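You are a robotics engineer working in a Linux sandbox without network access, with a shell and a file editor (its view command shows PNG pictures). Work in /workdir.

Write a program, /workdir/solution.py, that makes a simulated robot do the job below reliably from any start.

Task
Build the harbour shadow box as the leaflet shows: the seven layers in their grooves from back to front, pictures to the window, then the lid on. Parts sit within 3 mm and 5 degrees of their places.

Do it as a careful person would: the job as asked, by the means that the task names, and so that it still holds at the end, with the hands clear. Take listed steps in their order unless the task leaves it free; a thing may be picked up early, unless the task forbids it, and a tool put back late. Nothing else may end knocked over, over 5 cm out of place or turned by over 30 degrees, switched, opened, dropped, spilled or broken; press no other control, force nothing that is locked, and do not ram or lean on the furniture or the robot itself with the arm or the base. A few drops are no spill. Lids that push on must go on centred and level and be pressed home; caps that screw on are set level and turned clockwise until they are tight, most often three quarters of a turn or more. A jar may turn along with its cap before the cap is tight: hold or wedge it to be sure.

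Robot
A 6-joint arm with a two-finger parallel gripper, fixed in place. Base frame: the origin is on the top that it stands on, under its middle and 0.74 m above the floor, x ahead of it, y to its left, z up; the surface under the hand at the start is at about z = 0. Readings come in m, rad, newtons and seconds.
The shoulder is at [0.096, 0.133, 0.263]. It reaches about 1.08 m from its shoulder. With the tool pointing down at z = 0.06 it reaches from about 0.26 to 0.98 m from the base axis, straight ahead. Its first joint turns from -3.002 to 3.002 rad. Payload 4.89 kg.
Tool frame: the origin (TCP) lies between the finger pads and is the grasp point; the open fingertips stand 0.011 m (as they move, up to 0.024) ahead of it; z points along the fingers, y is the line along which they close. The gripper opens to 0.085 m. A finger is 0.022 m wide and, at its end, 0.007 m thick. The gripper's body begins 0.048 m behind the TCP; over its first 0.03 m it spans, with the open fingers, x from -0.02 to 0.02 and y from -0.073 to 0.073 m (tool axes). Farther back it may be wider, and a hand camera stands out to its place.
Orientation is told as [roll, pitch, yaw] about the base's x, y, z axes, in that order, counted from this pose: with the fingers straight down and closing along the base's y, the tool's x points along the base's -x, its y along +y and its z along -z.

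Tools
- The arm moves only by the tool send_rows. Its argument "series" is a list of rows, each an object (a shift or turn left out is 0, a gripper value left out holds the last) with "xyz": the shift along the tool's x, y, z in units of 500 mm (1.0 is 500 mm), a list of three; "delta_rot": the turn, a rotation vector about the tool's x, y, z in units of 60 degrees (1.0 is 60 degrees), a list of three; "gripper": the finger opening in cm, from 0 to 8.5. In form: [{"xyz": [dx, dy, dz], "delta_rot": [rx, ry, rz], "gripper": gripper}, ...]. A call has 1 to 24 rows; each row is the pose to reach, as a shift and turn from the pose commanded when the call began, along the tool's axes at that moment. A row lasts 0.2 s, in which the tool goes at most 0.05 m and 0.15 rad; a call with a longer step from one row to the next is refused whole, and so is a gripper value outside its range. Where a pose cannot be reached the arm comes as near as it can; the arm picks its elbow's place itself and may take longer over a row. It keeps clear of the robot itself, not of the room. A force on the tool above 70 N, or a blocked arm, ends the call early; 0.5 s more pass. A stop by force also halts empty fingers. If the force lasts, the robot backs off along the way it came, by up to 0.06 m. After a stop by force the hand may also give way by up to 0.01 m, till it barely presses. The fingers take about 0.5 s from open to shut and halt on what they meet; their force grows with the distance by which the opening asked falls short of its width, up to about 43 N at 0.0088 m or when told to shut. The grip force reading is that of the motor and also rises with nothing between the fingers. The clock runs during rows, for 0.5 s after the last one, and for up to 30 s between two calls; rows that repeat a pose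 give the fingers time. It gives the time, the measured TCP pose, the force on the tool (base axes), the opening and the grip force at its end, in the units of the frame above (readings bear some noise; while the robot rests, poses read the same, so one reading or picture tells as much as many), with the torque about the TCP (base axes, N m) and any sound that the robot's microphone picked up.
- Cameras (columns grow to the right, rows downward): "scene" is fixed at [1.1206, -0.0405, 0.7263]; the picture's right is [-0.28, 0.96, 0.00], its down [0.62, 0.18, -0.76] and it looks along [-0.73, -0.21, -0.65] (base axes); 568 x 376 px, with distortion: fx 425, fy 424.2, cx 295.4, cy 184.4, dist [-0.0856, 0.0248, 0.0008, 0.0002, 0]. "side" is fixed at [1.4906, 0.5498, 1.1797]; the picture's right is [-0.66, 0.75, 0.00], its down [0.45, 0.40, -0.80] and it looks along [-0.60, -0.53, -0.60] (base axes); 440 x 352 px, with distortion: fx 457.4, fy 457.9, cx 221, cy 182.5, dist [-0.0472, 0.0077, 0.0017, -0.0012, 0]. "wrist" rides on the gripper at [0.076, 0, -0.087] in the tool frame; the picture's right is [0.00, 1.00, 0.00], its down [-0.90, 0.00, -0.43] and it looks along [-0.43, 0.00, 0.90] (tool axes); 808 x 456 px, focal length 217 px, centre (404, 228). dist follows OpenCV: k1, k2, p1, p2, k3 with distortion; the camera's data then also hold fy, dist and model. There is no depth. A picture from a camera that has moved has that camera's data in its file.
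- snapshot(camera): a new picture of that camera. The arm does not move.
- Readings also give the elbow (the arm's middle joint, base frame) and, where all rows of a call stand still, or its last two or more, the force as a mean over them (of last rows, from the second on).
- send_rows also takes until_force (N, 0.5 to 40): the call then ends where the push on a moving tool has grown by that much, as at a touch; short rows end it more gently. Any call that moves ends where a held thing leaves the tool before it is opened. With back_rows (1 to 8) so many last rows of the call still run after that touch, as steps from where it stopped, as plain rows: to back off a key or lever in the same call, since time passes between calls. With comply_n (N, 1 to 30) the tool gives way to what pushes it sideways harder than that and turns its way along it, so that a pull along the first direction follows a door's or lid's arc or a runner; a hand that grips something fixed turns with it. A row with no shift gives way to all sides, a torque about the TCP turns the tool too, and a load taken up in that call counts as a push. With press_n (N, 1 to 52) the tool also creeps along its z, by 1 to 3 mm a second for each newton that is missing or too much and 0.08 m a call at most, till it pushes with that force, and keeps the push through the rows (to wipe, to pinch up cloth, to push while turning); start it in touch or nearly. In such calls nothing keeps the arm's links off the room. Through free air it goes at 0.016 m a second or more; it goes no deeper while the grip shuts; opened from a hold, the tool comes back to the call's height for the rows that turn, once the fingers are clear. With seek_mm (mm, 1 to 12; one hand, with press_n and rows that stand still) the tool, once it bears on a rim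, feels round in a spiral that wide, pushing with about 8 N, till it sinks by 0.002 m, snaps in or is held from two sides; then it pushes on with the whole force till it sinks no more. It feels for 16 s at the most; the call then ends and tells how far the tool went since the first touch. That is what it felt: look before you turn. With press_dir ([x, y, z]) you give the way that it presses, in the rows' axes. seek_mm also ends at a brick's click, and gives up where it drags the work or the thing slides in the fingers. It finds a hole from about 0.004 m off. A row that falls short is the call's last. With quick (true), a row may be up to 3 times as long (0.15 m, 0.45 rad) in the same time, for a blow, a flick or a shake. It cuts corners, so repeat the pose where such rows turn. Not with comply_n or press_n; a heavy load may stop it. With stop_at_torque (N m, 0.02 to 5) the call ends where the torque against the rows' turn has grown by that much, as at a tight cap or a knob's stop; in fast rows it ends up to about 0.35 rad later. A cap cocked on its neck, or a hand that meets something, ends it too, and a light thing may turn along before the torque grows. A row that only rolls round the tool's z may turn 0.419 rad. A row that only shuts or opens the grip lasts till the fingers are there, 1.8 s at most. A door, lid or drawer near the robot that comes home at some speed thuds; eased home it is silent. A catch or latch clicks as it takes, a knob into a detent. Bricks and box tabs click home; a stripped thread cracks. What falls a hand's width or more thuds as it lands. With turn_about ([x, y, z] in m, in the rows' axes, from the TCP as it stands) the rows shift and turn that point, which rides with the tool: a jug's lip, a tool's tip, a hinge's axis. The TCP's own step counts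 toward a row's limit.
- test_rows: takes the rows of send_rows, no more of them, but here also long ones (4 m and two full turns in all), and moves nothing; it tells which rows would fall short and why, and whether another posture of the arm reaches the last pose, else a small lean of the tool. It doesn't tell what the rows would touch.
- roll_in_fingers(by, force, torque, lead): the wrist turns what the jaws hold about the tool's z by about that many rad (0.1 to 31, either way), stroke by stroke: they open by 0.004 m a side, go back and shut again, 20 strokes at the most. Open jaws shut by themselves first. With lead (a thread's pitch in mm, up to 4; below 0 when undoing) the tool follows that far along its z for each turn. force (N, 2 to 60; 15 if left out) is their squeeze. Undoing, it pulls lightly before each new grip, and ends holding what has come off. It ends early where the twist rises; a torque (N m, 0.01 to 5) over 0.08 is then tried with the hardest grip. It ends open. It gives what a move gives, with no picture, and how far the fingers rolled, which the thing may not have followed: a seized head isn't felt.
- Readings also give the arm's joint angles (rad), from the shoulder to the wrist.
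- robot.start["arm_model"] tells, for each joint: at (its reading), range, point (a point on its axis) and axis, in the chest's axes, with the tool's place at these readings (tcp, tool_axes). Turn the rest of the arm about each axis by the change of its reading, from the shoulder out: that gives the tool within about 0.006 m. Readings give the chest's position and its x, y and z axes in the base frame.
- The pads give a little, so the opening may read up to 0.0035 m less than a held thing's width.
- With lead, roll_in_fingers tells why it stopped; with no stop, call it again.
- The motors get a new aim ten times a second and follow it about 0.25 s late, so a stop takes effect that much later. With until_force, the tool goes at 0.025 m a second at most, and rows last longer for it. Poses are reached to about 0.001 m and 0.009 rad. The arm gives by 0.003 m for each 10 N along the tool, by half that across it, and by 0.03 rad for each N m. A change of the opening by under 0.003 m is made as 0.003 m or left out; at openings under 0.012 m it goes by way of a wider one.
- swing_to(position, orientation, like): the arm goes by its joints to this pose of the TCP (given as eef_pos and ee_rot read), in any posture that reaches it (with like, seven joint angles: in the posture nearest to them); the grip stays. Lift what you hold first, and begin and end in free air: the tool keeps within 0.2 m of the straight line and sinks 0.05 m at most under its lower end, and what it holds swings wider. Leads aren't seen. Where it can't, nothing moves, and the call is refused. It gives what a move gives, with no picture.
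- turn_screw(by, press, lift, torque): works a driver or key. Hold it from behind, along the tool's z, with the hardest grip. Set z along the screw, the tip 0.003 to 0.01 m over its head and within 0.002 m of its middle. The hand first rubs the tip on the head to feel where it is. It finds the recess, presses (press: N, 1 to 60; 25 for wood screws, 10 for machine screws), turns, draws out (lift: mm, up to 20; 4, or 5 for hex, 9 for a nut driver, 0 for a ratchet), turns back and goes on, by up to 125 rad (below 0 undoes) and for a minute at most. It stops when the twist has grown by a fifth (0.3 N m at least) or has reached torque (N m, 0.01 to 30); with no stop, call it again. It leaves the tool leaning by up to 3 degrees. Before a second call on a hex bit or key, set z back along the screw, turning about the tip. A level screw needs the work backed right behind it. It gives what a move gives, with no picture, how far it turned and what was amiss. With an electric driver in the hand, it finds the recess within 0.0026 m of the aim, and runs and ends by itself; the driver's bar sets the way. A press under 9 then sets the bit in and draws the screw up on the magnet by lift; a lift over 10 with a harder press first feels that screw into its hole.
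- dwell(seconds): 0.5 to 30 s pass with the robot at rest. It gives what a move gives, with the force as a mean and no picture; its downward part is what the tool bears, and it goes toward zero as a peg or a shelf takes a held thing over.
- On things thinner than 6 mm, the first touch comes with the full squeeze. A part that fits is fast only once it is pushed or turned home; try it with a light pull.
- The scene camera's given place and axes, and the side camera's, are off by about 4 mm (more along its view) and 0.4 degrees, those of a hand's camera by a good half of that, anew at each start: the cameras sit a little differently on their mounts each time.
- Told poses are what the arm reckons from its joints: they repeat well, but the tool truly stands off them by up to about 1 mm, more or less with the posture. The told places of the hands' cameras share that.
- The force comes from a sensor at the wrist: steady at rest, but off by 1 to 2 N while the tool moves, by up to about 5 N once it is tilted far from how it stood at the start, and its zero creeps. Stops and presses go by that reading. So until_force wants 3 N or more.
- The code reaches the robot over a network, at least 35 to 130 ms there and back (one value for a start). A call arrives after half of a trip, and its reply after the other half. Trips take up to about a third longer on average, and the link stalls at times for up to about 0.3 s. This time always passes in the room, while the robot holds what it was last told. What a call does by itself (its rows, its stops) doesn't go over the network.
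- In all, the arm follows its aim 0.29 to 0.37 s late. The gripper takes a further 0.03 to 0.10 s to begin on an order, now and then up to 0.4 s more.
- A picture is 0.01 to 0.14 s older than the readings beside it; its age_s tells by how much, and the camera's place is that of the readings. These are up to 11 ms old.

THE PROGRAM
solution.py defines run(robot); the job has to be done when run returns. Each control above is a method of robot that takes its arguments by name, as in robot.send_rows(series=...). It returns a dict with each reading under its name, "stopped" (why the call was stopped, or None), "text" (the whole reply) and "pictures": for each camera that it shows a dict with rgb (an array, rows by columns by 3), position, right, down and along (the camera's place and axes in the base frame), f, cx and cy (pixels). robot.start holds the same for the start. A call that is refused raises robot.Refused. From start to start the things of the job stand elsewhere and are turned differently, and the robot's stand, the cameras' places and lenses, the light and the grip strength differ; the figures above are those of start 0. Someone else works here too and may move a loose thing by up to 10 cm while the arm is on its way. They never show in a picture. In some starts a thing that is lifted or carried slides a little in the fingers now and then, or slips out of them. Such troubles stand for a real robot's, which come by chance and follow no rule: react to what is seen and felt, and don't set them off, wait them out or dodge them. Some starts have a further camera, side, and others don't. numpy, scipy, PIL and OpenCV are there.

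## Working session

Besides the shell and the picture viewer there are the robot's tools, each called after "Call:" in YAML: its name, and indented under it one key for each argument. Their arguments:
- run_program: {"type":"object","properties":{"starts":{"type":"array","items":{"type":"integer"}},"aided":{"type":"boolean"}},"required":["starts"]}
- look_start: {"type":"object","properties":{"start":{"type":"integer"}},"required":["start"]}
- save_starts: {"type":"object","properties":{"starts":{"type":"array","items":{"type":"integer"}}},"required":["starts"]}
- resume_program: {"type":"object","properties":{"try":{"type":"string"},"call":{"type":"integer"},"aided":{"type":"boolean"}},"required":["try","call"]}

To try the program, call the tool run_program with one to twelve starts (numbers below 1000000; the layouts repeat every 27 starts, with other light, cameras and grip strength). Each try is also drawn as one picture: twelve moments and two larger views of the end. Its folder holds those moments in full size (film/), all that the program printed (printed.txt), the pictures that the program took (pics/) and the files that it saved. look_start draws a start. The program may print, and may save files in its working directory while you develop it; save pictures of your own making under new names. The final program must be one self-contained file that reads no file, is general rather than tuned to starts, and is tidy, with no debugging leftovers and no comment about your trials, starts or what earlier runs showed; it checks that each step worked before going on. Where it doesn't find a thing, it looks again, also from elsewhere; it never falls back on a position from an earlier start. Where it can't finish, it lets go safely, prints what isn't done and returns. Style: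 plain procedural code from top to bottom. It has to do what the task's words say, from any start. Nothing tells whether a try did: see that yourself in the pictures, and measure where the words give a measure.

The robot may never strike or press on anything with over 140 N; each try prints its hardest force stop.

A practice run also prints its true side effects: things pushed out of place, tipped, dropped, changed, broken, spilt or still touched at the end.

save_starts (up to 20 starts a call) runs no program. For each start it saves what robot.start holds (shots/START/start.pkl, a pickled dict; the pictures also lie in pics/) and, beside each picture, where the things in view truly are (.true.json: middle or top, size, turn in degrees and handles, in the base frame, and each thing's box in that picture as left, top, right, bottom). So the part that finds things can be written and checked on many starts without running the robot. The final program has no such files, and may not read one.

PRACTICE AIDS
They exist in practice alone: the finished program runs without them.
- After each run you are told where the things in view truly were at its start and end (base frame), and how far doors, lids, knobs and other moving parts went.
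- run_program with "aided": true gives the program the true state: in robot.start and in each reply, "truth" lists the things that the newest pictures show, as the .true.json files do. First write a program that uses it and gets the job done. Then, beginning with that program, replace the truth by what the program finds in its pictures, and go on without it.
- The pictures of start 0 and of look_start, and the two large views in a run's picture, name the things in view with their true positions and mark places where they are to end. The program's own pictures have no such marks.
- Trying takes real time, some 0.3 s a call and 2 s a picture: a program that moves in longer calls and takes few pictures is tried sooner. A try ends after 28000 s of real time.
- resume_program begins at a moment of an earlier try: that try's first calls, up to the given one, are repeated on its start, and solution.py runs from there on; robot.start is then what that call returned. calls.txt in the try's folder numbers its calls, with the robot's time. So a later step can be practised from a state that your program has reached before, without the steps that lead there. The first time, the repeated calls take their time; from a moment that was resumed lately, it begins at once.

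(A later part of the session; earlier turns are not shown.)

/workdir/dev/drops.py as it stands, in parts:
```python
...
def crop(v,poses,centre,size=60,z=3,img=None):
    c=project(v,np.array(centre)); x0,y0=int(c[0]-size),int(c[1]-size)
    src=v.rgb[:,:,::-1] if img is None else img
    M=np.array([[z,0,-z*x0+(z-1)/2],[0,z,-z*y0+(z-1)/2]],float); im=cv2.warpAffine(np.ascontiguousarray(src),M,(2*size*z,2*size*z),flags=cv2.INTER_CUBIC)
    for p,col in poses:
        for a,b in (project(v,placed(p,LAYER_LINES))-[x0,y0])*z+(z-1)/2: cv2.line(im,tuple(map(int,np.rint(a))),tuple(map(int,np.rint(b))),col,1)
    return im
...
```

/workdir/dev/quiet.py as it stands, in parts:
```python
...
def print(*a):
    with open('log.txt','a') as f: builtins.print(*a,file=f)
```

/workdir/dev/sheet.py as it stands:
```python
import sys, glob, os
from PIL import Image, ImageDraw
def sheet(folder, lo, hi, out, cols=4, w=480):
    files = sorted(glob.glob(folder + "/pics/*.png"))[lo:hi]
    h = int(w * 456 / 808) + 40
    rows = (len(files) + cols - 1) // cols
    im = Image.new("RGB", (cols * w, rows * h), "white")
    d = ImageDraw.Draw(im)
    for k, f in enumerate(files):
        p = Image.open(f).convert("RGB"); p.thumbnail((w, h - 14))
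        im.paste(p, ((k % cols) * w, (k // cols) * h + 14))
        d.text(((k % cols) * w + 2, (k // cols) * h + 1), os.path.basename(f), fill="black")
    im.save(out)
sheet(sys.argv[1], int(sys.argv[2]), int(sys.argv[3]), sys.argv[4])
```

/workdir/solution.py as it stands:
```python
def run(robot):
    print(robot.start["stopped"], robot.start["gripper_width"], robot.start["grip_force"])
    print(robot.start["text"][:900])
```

Call:
resume_program:
  try: "047_start140"
  call: 45

```text
start 140: the program ran to its end; ended at 70 s after 0 calls; force stops 0; side effects: none; picture: runs/051_start140/film.png
truly, at the start (base frame, m): sun layer middle [0.204, -0.376, 0.066], turned -180.0 degrees; cloud layer middle [0.654, -0.211, 0.066], turned -180.0 degrees; cliff layer middle [0.654, -0.371, 0.066], turned -180.0 degrees; boat layer middle [0.204, -0.251, 0.066], turned -180.0 degrees; whale layer middle [0.654, -0.131, 0.066], turned -180.0 degrees; surf layer middle [0.204, -0.314, 0.066], turned -180.0 degrees; kelp layer middle [0.654, -0.291, 0.066], turned -180.0 degrees; shadow box lid middle [0.204, -0.15, 0.027], turned -180.0 degrees; shadow box case middle [0.429, -0.205, 0.078], turned -180.0 degrees
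truly, at the end (base frame, m): sun layer middle [0.205, -0.377, 0.066], turned -180.0 degrees; cloud layer middle [0.654, -0.211, 0.066], turned -180.0 degrees; cliff layer middle [0.654, -0.371, 0.066], turned -180.0 degrees; boat layer middle [0.204, -0.251, 0.066], turned -180.0 degrees; whale layer middle [0.654, -0.131, 0.066], turned -180.0 degrees; surf layer middle [0.204, -0.314, 0.066], turned -180.0 degrees; kelp layer middle [0.654, -0.291, 0.066], turned -180.0 degrees; shadow box lid middle [0.204, -0.15, 0.027], turned -180.0 degrees; shadow box leaflet middle [0.424, -0.519, 0.133], turned 178.0 degrees; shadow box case middle [0.429, -0.205, 0.078], turned -180.0 degrees; shadow box project board middle [0.429, -0.245, 0.013], turned -180.0 degrees
None 0.0 18.7
time_s: 70.3
eef_pos: [0.205, -0.3777, 0.1475]
ee_rot: [-0.002, 0.002, 0.002]
ft_force: [-0.1, 0.2, 0.4]
torque: [-0.05, -0.02, -0.03]
gripper_width: 0.0
grip_force: 18.7
joint angles: [-1.539, 0.063, 0.0, 2.37, 2.435, 1.573, -1.541]
elbow: [0.068, -0.0272, 0.6871]
joints allow a turn about the tool's z of: [4.538, -1.396]
chest position: [0.0001, 0.0001, 0.263]
chest axes: [[1.0, 0.0, 0.0], [0.0, 1.0, 0.0], [0.0, 0.0, 1.0]]
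```

Call:
resume_program:
  try: "047_start141"
  call: 65

```text
start 141: the program ran to its end; ended at 99 s after 0 calls; force stops 0; side effects: none; picture: runs/052_start141/film.png
truly, at the start (base frame, m): sun layer middle [0.204, -0.376, 0.066], turned -180.0 degrees; cloud layer middle [0.654, -0.211, 0.066], turned -180.0 degrees; cliff layer middle [0.654, -0.371, 0.066], turned -180.0 degrees; boat layer middle [0.204, -0.251, 0.066], turned -180.0 degrees; whale layer middle [0.654, -0.131, 0.066], turned -180.0 degrees; surf layer middle [0.204, -0.314, 0.066], turned -180.0 degrees; kelp layer middle [0.654, -0.291, 0.066], turned -180.0 degrees; shadow box lid middle [0.204, -0.15, 0.027], turned -180.0 degrees; shadow box case middle [0.429, -0.205, 0.078], turned -180.0 degrees; shadow box project board middle [0.429, -0.245, 0.013], turned -180.0 degrees
truly, at the end (base frame, m): sun layer middle [0.429, -0.243, 0.082], turned -180.0 degrees; cloud layer middle [0.655, -0.212, 0.082], turned -180.0 degrees; cliff layer middle [0.654, -0.371, 0.066], turned -180.0 degrees; boat layer middle [0.204, -0.251, 0.066], turned -180.0 degrees; whale layer middle [0.654, -0.131, 0.066], turned -180.0 degrees; surf layer middle [0.204, -0.314, 0.066], turned -180.0 degrees; kelp layer middle [0.654, -0.291, 0.066], turned -180.0 degrees; shadow box lid middle [0.204, -0.15, 0.027], turned -180.0 degrees; shadow box case middle [0.429, -0.205, 0.078], turned -180.0 degrees; shadow box project board middle [0.429, -0.245, 0.013], turned -180.0 degrees; shadow box leaflet middle [0.476, -0.514, 0.133], turned -179.0 degrees; cotton cloth middle [0.968, -0.197, 0.019], its own corners [[1.08, -0.269, 0.015], [1.044, -0.172, 0.001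], [1.036, -0.063, 0.001], [0.862, -0.243, 0.001]], 31% lying open
stopped in row 4: the held thing left the tool; the commanded pose is now the measured one 0.0 21.3
time_s: 99.4
eef_pos: [0.6544, -0.2124, 0.254]
ee_rot: [0.002, -0.002, 0.002]
ft_force: [0.0, 0.2, -0.1]
torque: [-0.02, 0.0, 0.0]
gripper_width: 0.0
grip_force: 21.3
joint angles: [-0.557, 0.384, 0.0, 1.611, 1.995, 1.569, -0.56]
elbow: [0.199, -0.0781, 0.657]
joints allow a turn about the tool's z of: [3.491, -2.443]
chest position: [-0.0, -0.0002, 0.2629]
chest axes: [[1.0, 0.0, 0.0], [0.0, 1.0, 0.0], [0.0, 0.0, 1.0]]
stopped in row 4: the held thing left the tool; the commanded pose is now the measured one
```

Call:
resume_program:
  try: "047_start141"
  call: 243

```text
start 141: the program ran to its end; ended at 421 s after 0 calls; force stops 0; side effects: none; picture: runs/053_start141/film.png
truly, at the start (base frame, m): sun layer middle [0.204, -0.376, 0.066], turned -180.0 degrees; cloud layer middle [0.654, -0.211, 0.066], turned -180.0 degrees; cliff layer middle [0.654, -0.371, 0.066], turned -180.0 degrees; boat layer middle [0.204, -0.251, 0.066], turned -180.0 degrees; whale layer middle [0.654, -0.131, 0.066], turned -180.0 degrees; surf layer middle [0.204, -0.314, 0.066], turned -180.0 degrees; kelp layer middle [0.654, -0.291, 0.066], turned -180.0 degrees; shadow box lid middle [0.204, -0.15, 0.027], turned -180.0 degrees; shadow box case middle [0.429, -0.205, 0.078], turned -180.0 degrees; shadow box project board middle [0.429, -0.245, 0.013], turned -180.0 degrees
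truly, at the end (base frame, m): sun layer middle [0.429, -0.243, 0.082], turned -180.0 degrees; cloud layer middle [0.43, -0.23, 0.082], turned -180.0 degrees; cliff layer middle [0.43, -0.218, 0.082], turned -180.0 degrees; boat layer middle [0.429, -0.205, 0.082], turned -180.0 degrees; whale layer middle [0.43, -0.192, 0.082], turned 180.0 degrees; surf layer middle [0.429, -0.178, 0.082], turned -180.0 degrees; kelp layer middle [0.429, -0.165, 0.082], turned -180.0 degrees; shadow box lid middle [0.426, -0.204, 0.162], turned -180.0 degrees; shadow box case middle [0.429, -0.205, 0.078], turned -180.0 degrees; shadow box project board middle [0.429, -0.245, 0.013], turned -180.0 degrees; shadow box leaflet middle [0.476, -0.514, 0.133], turned -179.0 degrees
None 0.0451 0.1
time_s: 421.1
eef_pos: [0.4986, -0.2331, 0.2316]
ee_rot: [0.005, 0.436, 0.002]
ft_force: [1.6, 1.7, -0.1]
torque: [-0.25, 0.25, 0.07]
gripper_width: 0.0451
grip_force: 0.1
joint angles: [-0.637, 0.318, 0.0, 1.731, 1.688, 1.822, -0.592]
elbow: [0.171, -0.0731, 0.667]
joints allow a turn about the tool's z of: [3.665, -2.443]
chest position: [-0.0, -0.0002, 0.2629]
chest axes: [[1.0, 0.0, 0.0], [0.0, 1.0, 0.0], [0.0, 0.0, 1.0]]
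```

```bash
cd /workdir && cp dev/solution_final.py solution.py && md5sum solution.py && cmp solution.py runs/047_start133/solution.py && echo same
```

```text
590173b31c9b74174e18032d833a4745  solution.py
same
```

Call:
run_program:
  starts: [145,146,147,148,149,150,151,152,153,154,155,156]
  aided: false

```text
start 145: the program ran to its end; ended at 289 s after 190 calls; force stops 0; side effects: none; picture: runs/054_start145/film.png
truly, at the start (base frame, m): sun layer middle [0.204, -0.376, 0.066], turned -180.0 degrees; cloud layer middle [0.654, -0.211, 0.066], turned -180.0 degrees; cliff layer middle [0.654, -0.371, 0.066], turned -180.0 degrees; boat layer middle [0.204, -0.251, 0.066], turned -180.0 degrees; whale layer middle [0.654, -0.131, 0.066], turned 180.0 degrees; surf layer middle [0.204, -0.314, 0.066], turned -180.0 degrees; kelp layer middle [0.654, -0.291, 0.066], turned -180.0 degrees; shadow box lid middle [0.204, -0.15, 0.027], turned -180.0 degrees; shadow box case middle [0.429, -0.205, 0.078], turned -180.0 degrees; shadow box project board middle [0.429, -0.245, 0.013], turned -180.0 degrees; shadow box leaflet middle [0.388, -0.519, 0.133], turned 178.0 degrees
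truly, at the end (base frame, m): sun layer middle [0.429, -0.244, 0.082], turned 180.0 degrees; cloud layer middle [0.429, -0.231, 0.082], turned 180.0 degrees; cliff layer middle [0.429, -0.218, 0.082], turned 180.0 degrees; boat layer middle [0.428, -0.205, 0.082], turned -180.0 degrees; whale layer middle [0.429, -0.192, 0.082], turned 180.0 degrees; surf layer middle [0.429, -0.179, 0.082], turned -180.0 degrees; kelp layer middle [0.429, -0.166, 0.082], turned -180.0 degrees; shadow box lid middle [0.43, -0.206, 0.159], turned 180.0 degrees; shadow box case middle [0.429, -0.205, 0.078], turned 180.0 degrees; shadow box project board middle [0.429, -0.245, 0.013], turned 180.0 degrees; shadow box leaflet middle [0.388, -0.519, 0.133], turned 178.0 degrees
The shadow box is built.

start 146: the program ran to its end; ended at 308 s after 189 calls; force stops 0; side effects: none; picture: runs/054_start146/film.png
truly, at the start (base frame, m): sun layer middle [0.254, -0.376, 0.066], turned -180.0 degrees; cloud layer middle [0.704, -0.211, 0.066], turned -180.0 degrees; cliff layer middle [0.704, -0.371, 0.066], turned -180.0 degrees; boat layer middle [0.254, -0.251, 0.066], turned -180.0 degrees; whale layer middle [0.704, -0.131, 0.066], turned -180.0 degrees; surf layer middle [0.254, -0.314, 0.066], turned -180.0 degrees; kelp layer middle [0.704, -0.291, 0.066], turned -180.0 degrees; shadow box lid middle [0.254, -0.15, 0.027], turned -180.0 degrees; shadow box case middle [0.479, -0.205, 0.078], turned -180.0 degrees
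truly, at the end (base frame, m): sun layer middle [0.479, -0.244, 0.082], turned -180.0 degrees; cloud layer middle [0.48, -0.231, 0.082], turned -180.0 degrees; cliff layer middle [0.479, -0.218, 0.082], turned -180.0 degrees; boat layer middle [0.48, -0.205, 0.082], turned -180.0 degrees; whale layer middle [0.479, -0.192, 0.082], turned -180.0 degrees; surf layer middle [0.48, -0.179, 0.082], turned -180.0 degrees; kelp layer middle [0.479, -0.166, 0.082], turned 180.0 degrees; shadow box lid middle [0.479, -0.205, 0.159], turned -180.0 degrees; shadow box case middle [0.479, -0.205, 0.078], turned -180.0 degrees; shadow box project board middle [0.479, -0.245, 0.013], turned -180.0 degrees; shadow box leaflet middle [0.493, -0.52, 0.133], turned -178.0 degrees
The shadow box is built.

start 147: the program ran to its end; ended at 529 s after 278 calls; force stops 0; side effects: none; picture: runs/054_start147/film.png
truly, at the start (base frame, m): sun layer middle [0.205, -0.376, 0.066], turned -180.0 degrees; cloud layer middle [0.655, -0.211, 0.066], turned -180.0 degrees; cliff layer middle [0.655, -0.371, 0.066], turned -180.0 degrees; boat layer middle [0.205, -0.251, 0.066], turned -180.0 degrees; whale layer middle [0.655, -0.131, 0.066], turned 180.0 degrees; surf layer middle [0.205, -0.314, 0.066], turned -180.0 degrees; kelp layer middle [0.655, -0.291, 0.066], turned -180.0 degrees; shadow box lid middle [0.205, -0.15, 0.027], turned -180.0 degrees; shadow box case middle [0.43, -0.205, 0.078], turned -180.0 degrees; shadow box project board middle [0.43, -0.245, 0.013], turned -180.0 degrees; shadow box leaflet middle [0.456, -0.519, 0.133], turned -178.0 degrees
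truly, at the end (base frame, m): cloud layer middle [0.43, -0.231, 0.082], turned 180.0 degrees; cliff layer middle [0.431, -0.218, 0.082], turned -180.0 degrees; boat layer middle [0.43, -0.205, 0.082], turned 180.0 degrees; whale layer middle [0.431, -0.192, 0.082], turned 180.0 degrees; kelp layer middle [0.431, -0.166, 0.082], turned 180.0 degrees; shadow box lid middle [0.43, -0.206, 0.159], turned 180.0 degrees; shadow box case middle [0.43, -0.205, 0.078], turned 180.0 degrees; shadow box project board middle [0.43, -0.245, 0.013], turned 180.0 degrees; shadow box leaflet middle [0.456, -0.519, 0.133], turned -178.0 degrees
The shadow box is built.

start 148: the program ran to its end; ended at 296 s after 189 calls; force stops 0; side effects: none; picture: runs/054_start148/film.png
truly, at the start (base frame, m): sun layer middle [0.254, -0.326, 0.066], turned -180.0 degrees; cloud layer middle [0.704, -0.161, 0.066], turned -180.0 degrees; cliff layer middle [0.704, -0.321, 0.066], turned -180.0 degrees; boat layer middle [0.254, -0.201, 0.066], turned -180.0 degrees; whale layer middle [0.704, -0.081, 0.066], turned -180.0 degrees; surf layer middle [0.254, -0.264, 0.066], turned -180.0 degrees; kelp layer middle [0.704, -0.241, 0.066], turned -180.0 degrees; shadow box lid middle [0.254, -0.1, 0.027], turned -180.0 degrees
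truly, at the end (base frame, m): sun layer middle [0.479, -0.194, 0.082], turned 180.0 degrees; cloud layer middle [0.479, -0.181, 0.082], turned -180.0 degrees; cliff layer middle [0.479, -0.168, 0.082], turned -180.0 degrees; boat layer middle [0.479, -0.155, 0.082], turned -180.0 degrees; whale layer middle [0.479, -0.142, 0.082], turned 180.0 degrees; surf layer middle [0.48, -0.129, 0.082], turned -180.0 degrees; kelp layer middle [0.479, -0.115, 0.082], turned -180.0 degrees; shadow box lid middle [0.48, -0.155, 0.159], turned -180.0 degrees; shadow box case middle [0.479, -0.155, 0.078], turned -180.0 degrees; shadow box project board middle [0.479, -0.195, 0.013], turned -180.0 degrees; shadow box leaflet middle [0.48, -0.459, 0.133], turned -180.0 degrees
The shadow box is built.

start 149: the program ran to its end; ended at 306 s after 189 calls; force stops 0; side effects: none; picture: runs/054_start149/film.png
truly, at the start (base frame, m): sun layer middle [0.254, -0.426, 0.066], turned -180.0 degrees; cloud layer middle [0.704, -0.261, 0.066], turned -180.0 degrees; cliff layer middle [0.704, -0.421, 0.066], turned -180.0 degrees; boat layer middle [0.254, -0.301, 0.066], turned -180.0 degrees; whale layer middle [0.704, -0.181, 0.066], turned -180.0 degrees; surf layer middle [0.254, -0.364, 0.066], turned -180.0 degrees; kelp layer middle [0.704, -0.341, 0.066], turned -180.0 degrees; shadow box lid middle [0.254, -0.2, 0.027], turned -180.0 degrees; shadow box case middle [0.479, -0.255, 0.078], turned -180.0 degrees; shadow box project board middle [0.479, -0.295, 0.013], turned -180.0 degrees
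truly, at the end (base frame, m): sun layer middle [0.48, -0.294, 0.082], turned -180.0 degrees; cloud layer middle [0.479, -0.281, 0.082], turned -180.0 degrees; cliff layer middle [0.479, -0.268, 0.082], turned -180.0 degrees; boat layer middle [0.479, -0.254, 0.082], turned -180.0 degrees; whale layer middle [0.48, -0.242, 0.082], turned -180.0 degrees; surf layer middle [0.479, -0.229, 0.082], turned -180.0 degrees; kelp layer middle [0.479, -0.216, 0.082], turned -180.0 degrees; shadow box lid middle [0.479, -0.255, 0.159], turned -180.0 degrees; shadow box case middle [0.479, -0.255, 0.078], turned -180.0 degrees; shadow box project board middle [0.479, -0.295, 0.013], turned -180.0 degrees; shadow box leaflet middle [0.475, -0.576, 0.133], turned 180.0 degrees
The shadow box is built.

start 150: the program ran to its end; ended at 306 s after 189 calls; force stops 0; side effects: none; picture: runs/054_start150/film.png
truly, at the start (base frame, m): sun layer middle [0.254, -0.426, 0.066], turned -180.0 degrees; cloud layer middle [0.704, -0.261, 0.066], turned -180.0 degrees; cliff layer middle [0.704, -0.421, 0.066], turned -180.0 degrees; boat layer middle [0.254, -0.301, 0.066], turned -180.0 degrees; whale layer middle [0.704, -0.181, 0.066], turned -180.0 degrees; surf layer middle [0.254, -0.364, 0.066], turned -180.0 degrees; kelp layer middle [0.704, -0.341, 0.066], turned -180.0 degrees; shadow box lid middle [0.254, -0.2, 0.027], turned -180.0 degrees; shadow box leaflet middle [0.52, -0.567, 0.133], turned 178.0 degrees; shadow box case middle [0.479, -0.255, 0.078], turned -180.0 degrees; shadow box project board middle [0.479, -0.295, 0.013], turned -180.0 degrees
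truly, at the end (base frame, m): sun layer middle [0.48, -0.294, 0.082], turned -180.0 degrees; cloud layer middle [0.48, -0.281, 0.082], turned 180.0 degrees; cliff layer middle [0.479, -0.268, 0.082], turned -180.0 degrees; boat layer middle [0.479, -0.255, 0.082], turned 180.0 degrees; whale layer middle [0.479, -0.242, 0.082], turned -180.0 degrees; surf layer middle [0.479, -0.229, 0.082], turned -180.0 degrees; kelp layer middle [0.48, -0.216, 0.082], turned -180.0 degrees; shadow box lid middle [0.479, -0.255, 0.159], turned 180.0 degrees; shadow box case middle [0.479, -0.255, 0.078], turned -180.0 degrees; shadow box project board middle [0.479, -0.295, 0.013], turned -180.0 degrees; shadow box leaflet middle [0.52, -0.567, 0.133], turned 178.0 degrees
The shadow box is built.

start 151: the program ran to its end; ended at 296 s after 190 calls; force stops 0; side effects: none; picture: runs/054_start151/film.png
truly, at the start (base frame, m): sun layer middle [0.204, -0.376, 0.066], turned -180.0 degrees; cloud layer middle [0.654, -0.211, 0.066], turned -180.0 degrees; cliff layer middle [0.654, -0.371, 0.066], turned -180.0 degrees; boat layer middle [0.204, -0.251, 0.066], turned -180.0 degrees; whale layer middle [0.654, -0.131, 0.066], turned -180.0 degrees; surf layer middle [0.204, -0.314, 0.066], turned -180.0 degrees; kelp layer middle [0.654, -0.291, 0.066], turned -180.0 degrees; shadow box lid middle [0.204, -0.15, 0.027], turned -180.0 degrees; shadow box case middle [0.429, -0.205, 0.078], turned -180.0 degrees; shadow box project board middle [0.429, -0.245, 0.013], turned -180.0 degrees
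truly, at the end (base frame, m): sun layer middle [0.429, -0.243, 0.082], turned -180.0 degrees; cloud layer middle [0.43, -0.23, 0.082], turned 180.0 degrees; cliff layer middle [0.429, -0.218, 0.082], turned 180.0 degrees; boat layer middle [0.43, -0.205, 0.082], turned -180.0 degrees; whale layer middle [0.43, -0.191, 0.082], turned 180.0 degrees; surf layer middle [0.429, -0.178, 0.082], turned -180.0 degrees; kelp layer middle [0.43, -0.165, 0.082], turned 180.0 degrees; shadow box lid middle [0.429, -0.205, 0.159], turned 180.0 degrees; shadow box case middle [0.429, -0.205, 0.078], turned 180.0 degrees; shadow box project board middle [0.429, -0.245, 0.013], turned -180.0 degrees; shadow box leaflet middle [0.385, -0.515, 0.133], turned -179.0 degrees
The shadow box is built.

start 152: the program ran to its end; ended at 285 s after 189 calls; force stops 0; side effects: none; picture: runs/054_start152/film.png
truly, at the start (base frame, m): sun layer middle [0.255, -0.426, 0.066], turned -180.0 degrees; cloud layer middle [0.705, -0.261, 0.066], turned -180.0 degrees; cliff layer middle [0.705, -0.421, 0.066], turned -180.0 degrees; boat layer middle [0.255, -0.301, 0.066], turned -180.0 degrees; whale layer middle [0.705, -0.181, 0.066], turned 180.0 degrees; surf layer middle [0.255, -0.364, 0.066], turned -180.0 degrees; kelp layer middle [0.705, -0.341, 0.066], turned -180.0 degrees; shadow box lid middle [0.255, -0.2, 0.027], turned -180.0 degrees; shadow box leaflet middle [0.492, -0.571, 0.133], turned 179.0 degrees; shadow box case middle [0.48, -0.255, 0.078], turned -180.0 degrees; shadow box project board middle [0.48, -0.295, 0.013], turned -180.0 degrees
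truly, at the end (base frame, m): sun layer middle [0.48, -0.294, 0.082], turned 180.0 degrees; cloud layer middle [0.48, -0.281, 0.082], turned 180.0 degrees; cliff layer middle [0.48, -0.268, 0.082], turned -180.0 degrees; boat layer middle [0.48, -0.255, 0.082], turned 180.0 degrees; whale layer middle [0.48, -0.242, 0.082], turned 180.0 degrees; surf layer middle [0.48, -0.229, 0.082], turned 180.0 degrees; kelp layer middle [0.48, -0.216, 0.082], turned -180.0 degrees; shadow box lid middle [0.48, -0.255, 0.159], turned 180.0 degrees; shadow box case middle [0.48, -0.255, 0.078], turned 180.0 degrees; shadow box project board middle [0.48, -0.295, 0.013], turned 180.0 degrees; shadow box leaflet middle [0.492, -0.571, 0.133], turned 179.0 degrees
The shadow box is built.

start 153: the program ran to its end; ended at 300 s after 190 calls; force stops 0; side effects: none; picture: runs/054_start153/film.png
truly, at the start (base frame, m): sun layer middle [0.204, -0.376, 0.066], turned -180.0 degrees; cloud layer middle [0.654, -0.211, 0.066], turned -180.0 degrees; cliff layer middle [0.654, -0.371, 0.066], turned -180.0 degrees; boat layer middle [0.204, -0.251, 0.066], turned -180.0 degrees; whale layer middle [0.654, -0.131, 0.066], turned -180.0 degrees; surf layer middle [0.204, -0.314, 0.066], turned -180.0 degrees; kelp layer middle [0.654, -0.291, 0.066], turned -180.0 degrees; shadow box lid middle [0.204, -0.15, 0.027], turned -180.0 degrees; shadow box case middle [0.429, -0.205, 0.078], turned -180.0 degrees; shadow box project board middle [0.429, -0.245, 0.013], turned -180.0 degrees; shadow box leaflet middle [0.436, -0.518, 0.133], turned 179.0 degrees
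truly, at the end (base frame, m): sun layer middle [0.429, -0.243, 0.082], turned 180.0 degrees; cloud layer middle [0.429, -0.231, 0.082], turned 180.0 degrees; cliff layer middle [0.429, -0.218, 0.082], turned -180.0 degrees; boat layer middle [0.429, -0.205, 0.082], turned -180.0 degrees; whale layer middle [0.43, -0.192, 0.082], turned 180.0 degrees; surf layer middle [0.43, -0.179, 0.082], turned -180.0 degrees; kelp layer middle [0.43, -0.166, 0.082], turned 180.0 degrees; shadow box lid middle [0.429, -0.205, 0.159], turned 180.0 degrees; shadow box case middle [0.429, -0.205, 0.078], turned -180.0 degrees; shadow box project board middle [0.429, -0.245, 0.013], turned -180.0 degrees; shadow box leaflet middle [0.436, -0.518, 0.133], turned 179.0 degrees
The shadow box is built.

start 154: the program ran to its end; ended at 337 s after 221 calls; force stops 0; side effects: none; picture: runs/054_start154/film.png
truly, at the start (base frame, m): sun layer middle [0.254, -0.426, 0.066], turned -180.0 degrees; cloud layer middle [0.704, -0.261, 0.066], turned -180.0 degrees; cliff layer middle [0.704, -0.421, 0.066], turned -180.0 degrees; boat layer middle [0.254, -0.301, 0.066], turned -180.0 degrees; whale layer middle [0.704, -0.181, 0.066], turned -180.0 degrees; surf layer middle [0.254, -0.364, 0.066], turned -180.0 degrees; kelp layer middle [0.704, -0.341, 0.066], turned -180.0 degrees; shadow box lid middle [0.254, -0.2, 0.027], turned -180.0 degrees; shadow box case middle [0.479, -0.255, 0.078], turned -180.0 degrees; shadow box project board middle [0.479, -0.295, 0.013], turned -180.0 degrees
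truly, at the end (base frame, m): sun layer middle [0.48, -0.293, 0.082], turned -180.0 degrees; cloud layer middle [0.479, -0.28, 0.082], turned -180.0 degrees; cliff layer middle [0.479, -0.267, 0.082], turned -180.0 degrees; boat layer middle [0.48, -0.254, 0.082], turned -180.0 degrees; whale layer middle [0.479, -0.241, 0.082], turned -180.0 degrees; surf layer middle [0.479, -0.229, 0.082], turned -180.0 degrees; kelp layer middle [0.479, -0.216, 0.082], turned 180.0 degrees; shadow box lid middle [0.479, -0.255, 0.159], turned 180.0 degrees; shadow box case middle [0.479, -0.255, 0.078], turned -180.0 degrees; shadow box project board middle [0.479, -0.295, 0.013], turned -180.0 degrees; shadow box leaflet middle [0.477, -0.57, 0.133], turned -180.0 degrees
The shadow box is built.

start 155: the program ran to its end; ended at 291 s after 189 calls; force stops 0; side effects: none; picture: runs/054_start155/film.png
truly, at the start (base frame, m): sun layer middle [0.254, -0.426, 0.066], turned -180.0 degrees; cloud layer middle [0.704, -0.261, 0.066], turned -180.0 degrees; cliff layer middle [0.704, -0.421, 0.066], turned -180.0 degrees; boat layer middle [0.254, -0.301, 0.066], turned -180.0 degrees; whale layer middle [0.704, -0.181, 0.066], turned -180.0 degrees; surf layer middle [0.254, -0.364, 0.066], turned -180.0 degrees; kelp layer middle [0.704, -0.341, 0.066], turned -180.0 degrees; shadow box lid middle [0.254, -0.2, 0.027], turned -180.0 degrees; shadow box case middle [0.479, -0.255, 0.078], turned -180.0 degrees; shadow box project board middle [0.479, -0.295, 0.013], turned -180.0 degrees; shadow box leaflet middle [0.448, -0.572, 0.133], turned -179.0 degrees
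truly, at the end (base frame, m): sun layer middle [0.479, -0.294, 0.082], turned -180.0 degrees; cloud layer middle [0.479, -0.281, 0.082], turned 180.0 degrees; cliff layer middle [0.479, -0.268, 0.082], turned -180.0 degrees; boat layer middle [0.479, -0.255, 0.082], turned 180.0 degrees; whale layer middle [0.48, -0.242, 0.082], turned -180.0 degrees; surf layer middle [0.48, -0.229, 0.082], turned -180.0 degrees; kelp layer middle [0.48, -0.216, 0.082], turned -180.0 degrees; shadow box lid middle [0.479, -0.255, 0.159], turned 180.0 degrees; shadow box case middle [0.479, -0.255, 0.078], turned -180.0 degrees; shadow box project board middle [0.479, -0.295, 0.013], turned -180.0 degrees; shadow box leaflet middle [0.448, -0.572, 0.133], turned -179.0 degrees
The shadow box is built.

start 156: the program ran to its end; ended at 285 s after 189 calls; force stops 0; side effects: none; picture: runs/054_start156/film.png
truly, at the start (base frame, m): sun layer middle [0.254, -0.376, 0.066], turned -180.0 degrees; cloud layer middle [0.704, -0.211, 0.066], turned -180.0 degrees; cliff layer middle [0.704, -0.371, 0.066], turned -180.0 degrees; boat layer middle [0.254, -0.251, 0.066], turned -180.0 degrees; whale layer middle [0.704, -0.131, 0.066], turned -180.0 degrees; surf layer middle [0.254, -0.314, 0.066], turned -180.0 degrees; kelp layer middle [0.704, -0.291, 0.066], turned -180.0 degrees; shadow box lid middle [0.254, -0.15, 0.027], turned -180.0 degrees; shadow box leaflet middle [0.487, -0.516, 0.133], turned -179.0 degrees
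truly, at the end (base frame, m): sun layer middle [0.479, -0.244, 0.082], turned 180.0 degrees; cloud layer middle [0.48, -0.231, 0.082], turned 180.0 degrees; cliff layer middle [0.479, -0.217, 0.082], turned 180.0 degrees; boat layer middle [0.479, -0.205, 0.082], turned 180.0 degrees; whale layer middle [0.48, -0.191, 0.082], turned 180.0 degrees; surf layer middle [0.479, -0.178, 0.082], turned 180.0 degrees; kelp layer middle [0.479, -0.165, 0.082], turned 180.0 degrees; shadow box lid middle [0.48, -0.204, 0.159], turned 180.0 degrees; shadow box case middle [0.479, -0.205, 0.078], turned 180.0 degrees; shadow box project board middle [0.479, -0.245, 0.013], turned -180.0 degrees; shadow box leaflet middle [0.487, -0.516, 0.133], turned -179.0 degrees
The shadow box is built.
```

View /workdir/runs/054_start147/film.png

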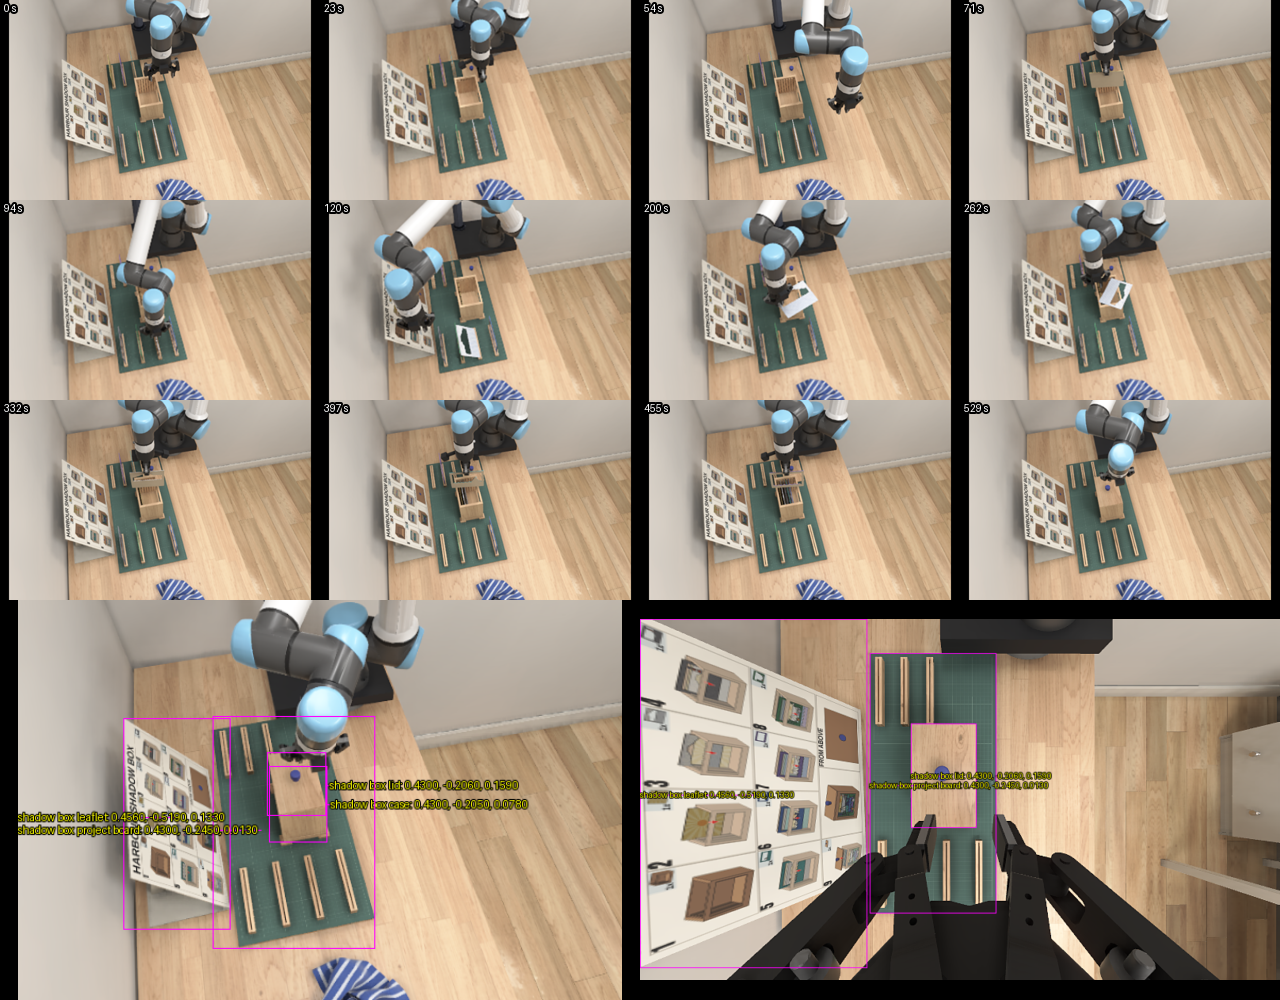

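```bash
cd /workdir && python3 - <<'EOF'
for s in (147,154):
    L=[l.split() for l in open(f"runs/054_start{s}/calls.txt")]
    print(s,"".join("|" if l[3]=="snapshot" else "t" if l[3]=="test_rows" else "m" for l in L if len(l)>3))
EOF
for s in 147 154; do ls runs/054_start$s/pics | grep png | sed 's/.png//' | awk -F_ '{printf "%s", substr($2,1,1)=="s" ? "S" : "w"}'; echo; ls runs/054_start$s/pics | grep png | cat -n | tr '\n' ' ' | tr -s ' \t' ' '; echo; done
```

```text
147 m|m|m|m|m|m|m|m|m|m|m|m|m|m|m|m|m|m||m|m|mmmmm|m|mmmmmm|m|m|mmmmmmm|m|m|m|m|m|m|m|m|m|m|m|m|m|m|ttmmmmmmmmmmmmmm|m|m|m|m|m|m|m|m|m|m|m|m|ttmmmmmmmmmmmmm|m|mmmmmmm|m|m|mmmmm|m|mmmmmm|m|m|mmmmm|m|mmmmmm|m|m|mmmmm|m|mmmmmm|m|m|mmmmm|m|mmmmmm|m|m|mmmmm|m|mmmmmm|m|m|tmmmtmm|mmmm|m|m
154 m|m|m|m|m|m|m|m|m|m|m|m|m|m|m|m|m|m||m|m|mmmmm|m|mmmmmm|m|m|mmmmm|m|mmmmmm|m|m|mmmmm|m|mmmmmm|m|m|mmmmm|m|mmmmmm|m|m|mmmmm|m|mmmmmm|m|m|mmmmm|m|mmmmmm|m|m|mmmmm|m|mmmmmm|m|m|tmmmmm|m|m|m|m|m|m|m|m|m|m|m|m|tmmmtmm|mmmm|m|m
SSwSwwwwwwwwwwwwwwwwwSwwSwwwwwwwwwwwwwwwwwwwwwwwwwwwwwwwwSwwwwSwwwwSwwwwSwwwwSwwwwSwwwwwww
 1 000_scene.png 2 000_side.png 3 000_wrist.png 4 002_scene.png 5 004_wrist.png 6 006_wrist.png 7 009_wrist.png 8 011_wrist.png 9 014_wrist.png 10 016_wrist.png 11 019_wrist.png 12 021_wrist.png 13 024_wrist.png 14 026_wrist.png 15 028_wrist.png 16 031_wrist.png 17 033_wrist.png 18 035_wrist.png 19 038_wrist.png 20 040_wrist.png 21 042_wrist.png 22 043_scene.png 23 045_wrist.png 24 048_wrist.png 25 056_scene.png 26 058_wrist.png 27 067_wrist.png 28 070_wrist.png 29 072_wrist.png 30 082_wrist.png 31 084_wrist.png 32 087_wrist.png 33 089_wrist.png 34 091_wrist.png 35 094_wrist.png 36 096_wrist.png 37 098_wrist.png 38 101_wrist.png 39 103_wrist.png 40 105_wrist.png 41 108_wrist.png 42 110_wrist.png 43 112_wrist.png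 44 114_wrist.png 45 135_wrist.png 46 137_wrist.png 47 140_wrist.png 48 142_wrist.png 49 144_wrist.png 50 146_wrist.png 51 148_wrist.png 52 150_wrist.png 53 153_wrist.png 54 156_wrist.png 55 158_wrist.png 56 160_wrist.png 57 162_wrist.png 58 181_scene.png 59 183_wrist.png 60 192_wrist.png 61 194_wrist.png 62 196_wrist.png 63 202_scene.png 64 204_wrist.png 65 211_wrist.png 66 213_wrist.png 67 215_wrist.png 68 222_scene.png 69 224_wrist.png 70 231_wrist.png 71 233_wrist.png 72 235_wrist.png 73 242_scene.png 74 244_wrist.png 75 251_wrist.png 76 253_wrist.png 77 255_wrist.png 78 262_scene.png 79 264_wrist.png 80 271_wrist.png 81 273_wrist.png 82 275_wrist.png 83 282_scene.png 84 284_wrist.png 85 291_wrist.png 86 293_wrist.png 87 295_wrist.png 88 304_wrist.png 89 309_wrist.png 90 311_wrist.png 
SSwSwwwwwwwwwwwwwwwwwSwwSwwwwSwwwwSwwwwSwwwwSwwwwSwwwwSwwwwwwwwwwwwwwwwwwww
 1 000_scene.png 2 000_side.png 3 000_wrist.png 4 002_scene.png 5 004_wrist.png 6 006_wrist.png 7 009_wrist.png 8 011_wrist.png 9 014_wrist.png 10 016_wrist.png 11 019_wrist.png 12 021_wrist.png 13 024_wrist.png 14 026_wrist.png 15 028_wrist.png 16 031_wrist.png 17 033_wrist.png 18 035_wrist.png 19 038_wrist.png 20 040_wrist.png 21 043_wrist.png 22 044_scene.png 23 046_wrist.png 24 049_wrist.png 25 056_scene.png 26 058_wrist.png 27 067_wrist.png 28 070_wrist.png 29 072_wrist.png 30 080_scene.png 31 082_wrist.png 32 091_wrist.png 33 093_wrist.png 34 095_wrist.png 35 103_scene.png 36 105_wrist.png 37 114_wrist.png 38 116_wrist.png 39 118_wrist.png 40 125_scene.png 41 127_wrist.png 42 135_wrist.png 43 137_wrist.png 44 139_wrist.png 45 146_scene.png 46 148_wrist.png 47 156_wrist.png 48 158_wrist.png 49 160_wrist.png 50 167_scene.png 51 169_wrist.png 52 177_wrist.png 53 179_wrist.png 54 181_wrist.png 55 188_scene.png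 56 190_wrist.png 57 198_wrist.png 58 200_wrist.png 59 202_wrist.png 60 210_wrist.png 61 212_wrist.png 62 214_wrist.png 63 216_wrist.png 64 218_wrist.png 65 220_wrist.png 66 222_wrist.png 67 225_wrist.png 68 227_wrist.png 69 229_wrist.png 70 231_wrist.png 71 234_wrist.png 72 236_wrist.png 73 244_wrist.png 74 250_wrist.png 75 252_wrist.png 
```

```bash
cd /workdir && python3 - <<'EOF'
from PIL import Image
ims=[Image.open(f"runs/054_start147/pics/{n}_wrist.png").crop((280,0,560,300)).resize((840,900),Image.LANCZOS) for n in ("291",)]
ims.append(Image.open("runs/054_start145/pics/"+sorted(f for f in __import__("os").listdir("runs/054_start145/pics") if f.endswith(".png"))[-6]).crop((280,0,560,300)).resize((840,900),Image.LANCZOS))
im=Image.new("RGB",(1680,900)); im.paste(ims[0],(0,0)); im.paste(ims[1],(840,0)); im.save("v/s147.png")
EOF
python3 dev/sheet.py runs/054_start154 56 75 v/s154.png
```

```text
(no output)
```

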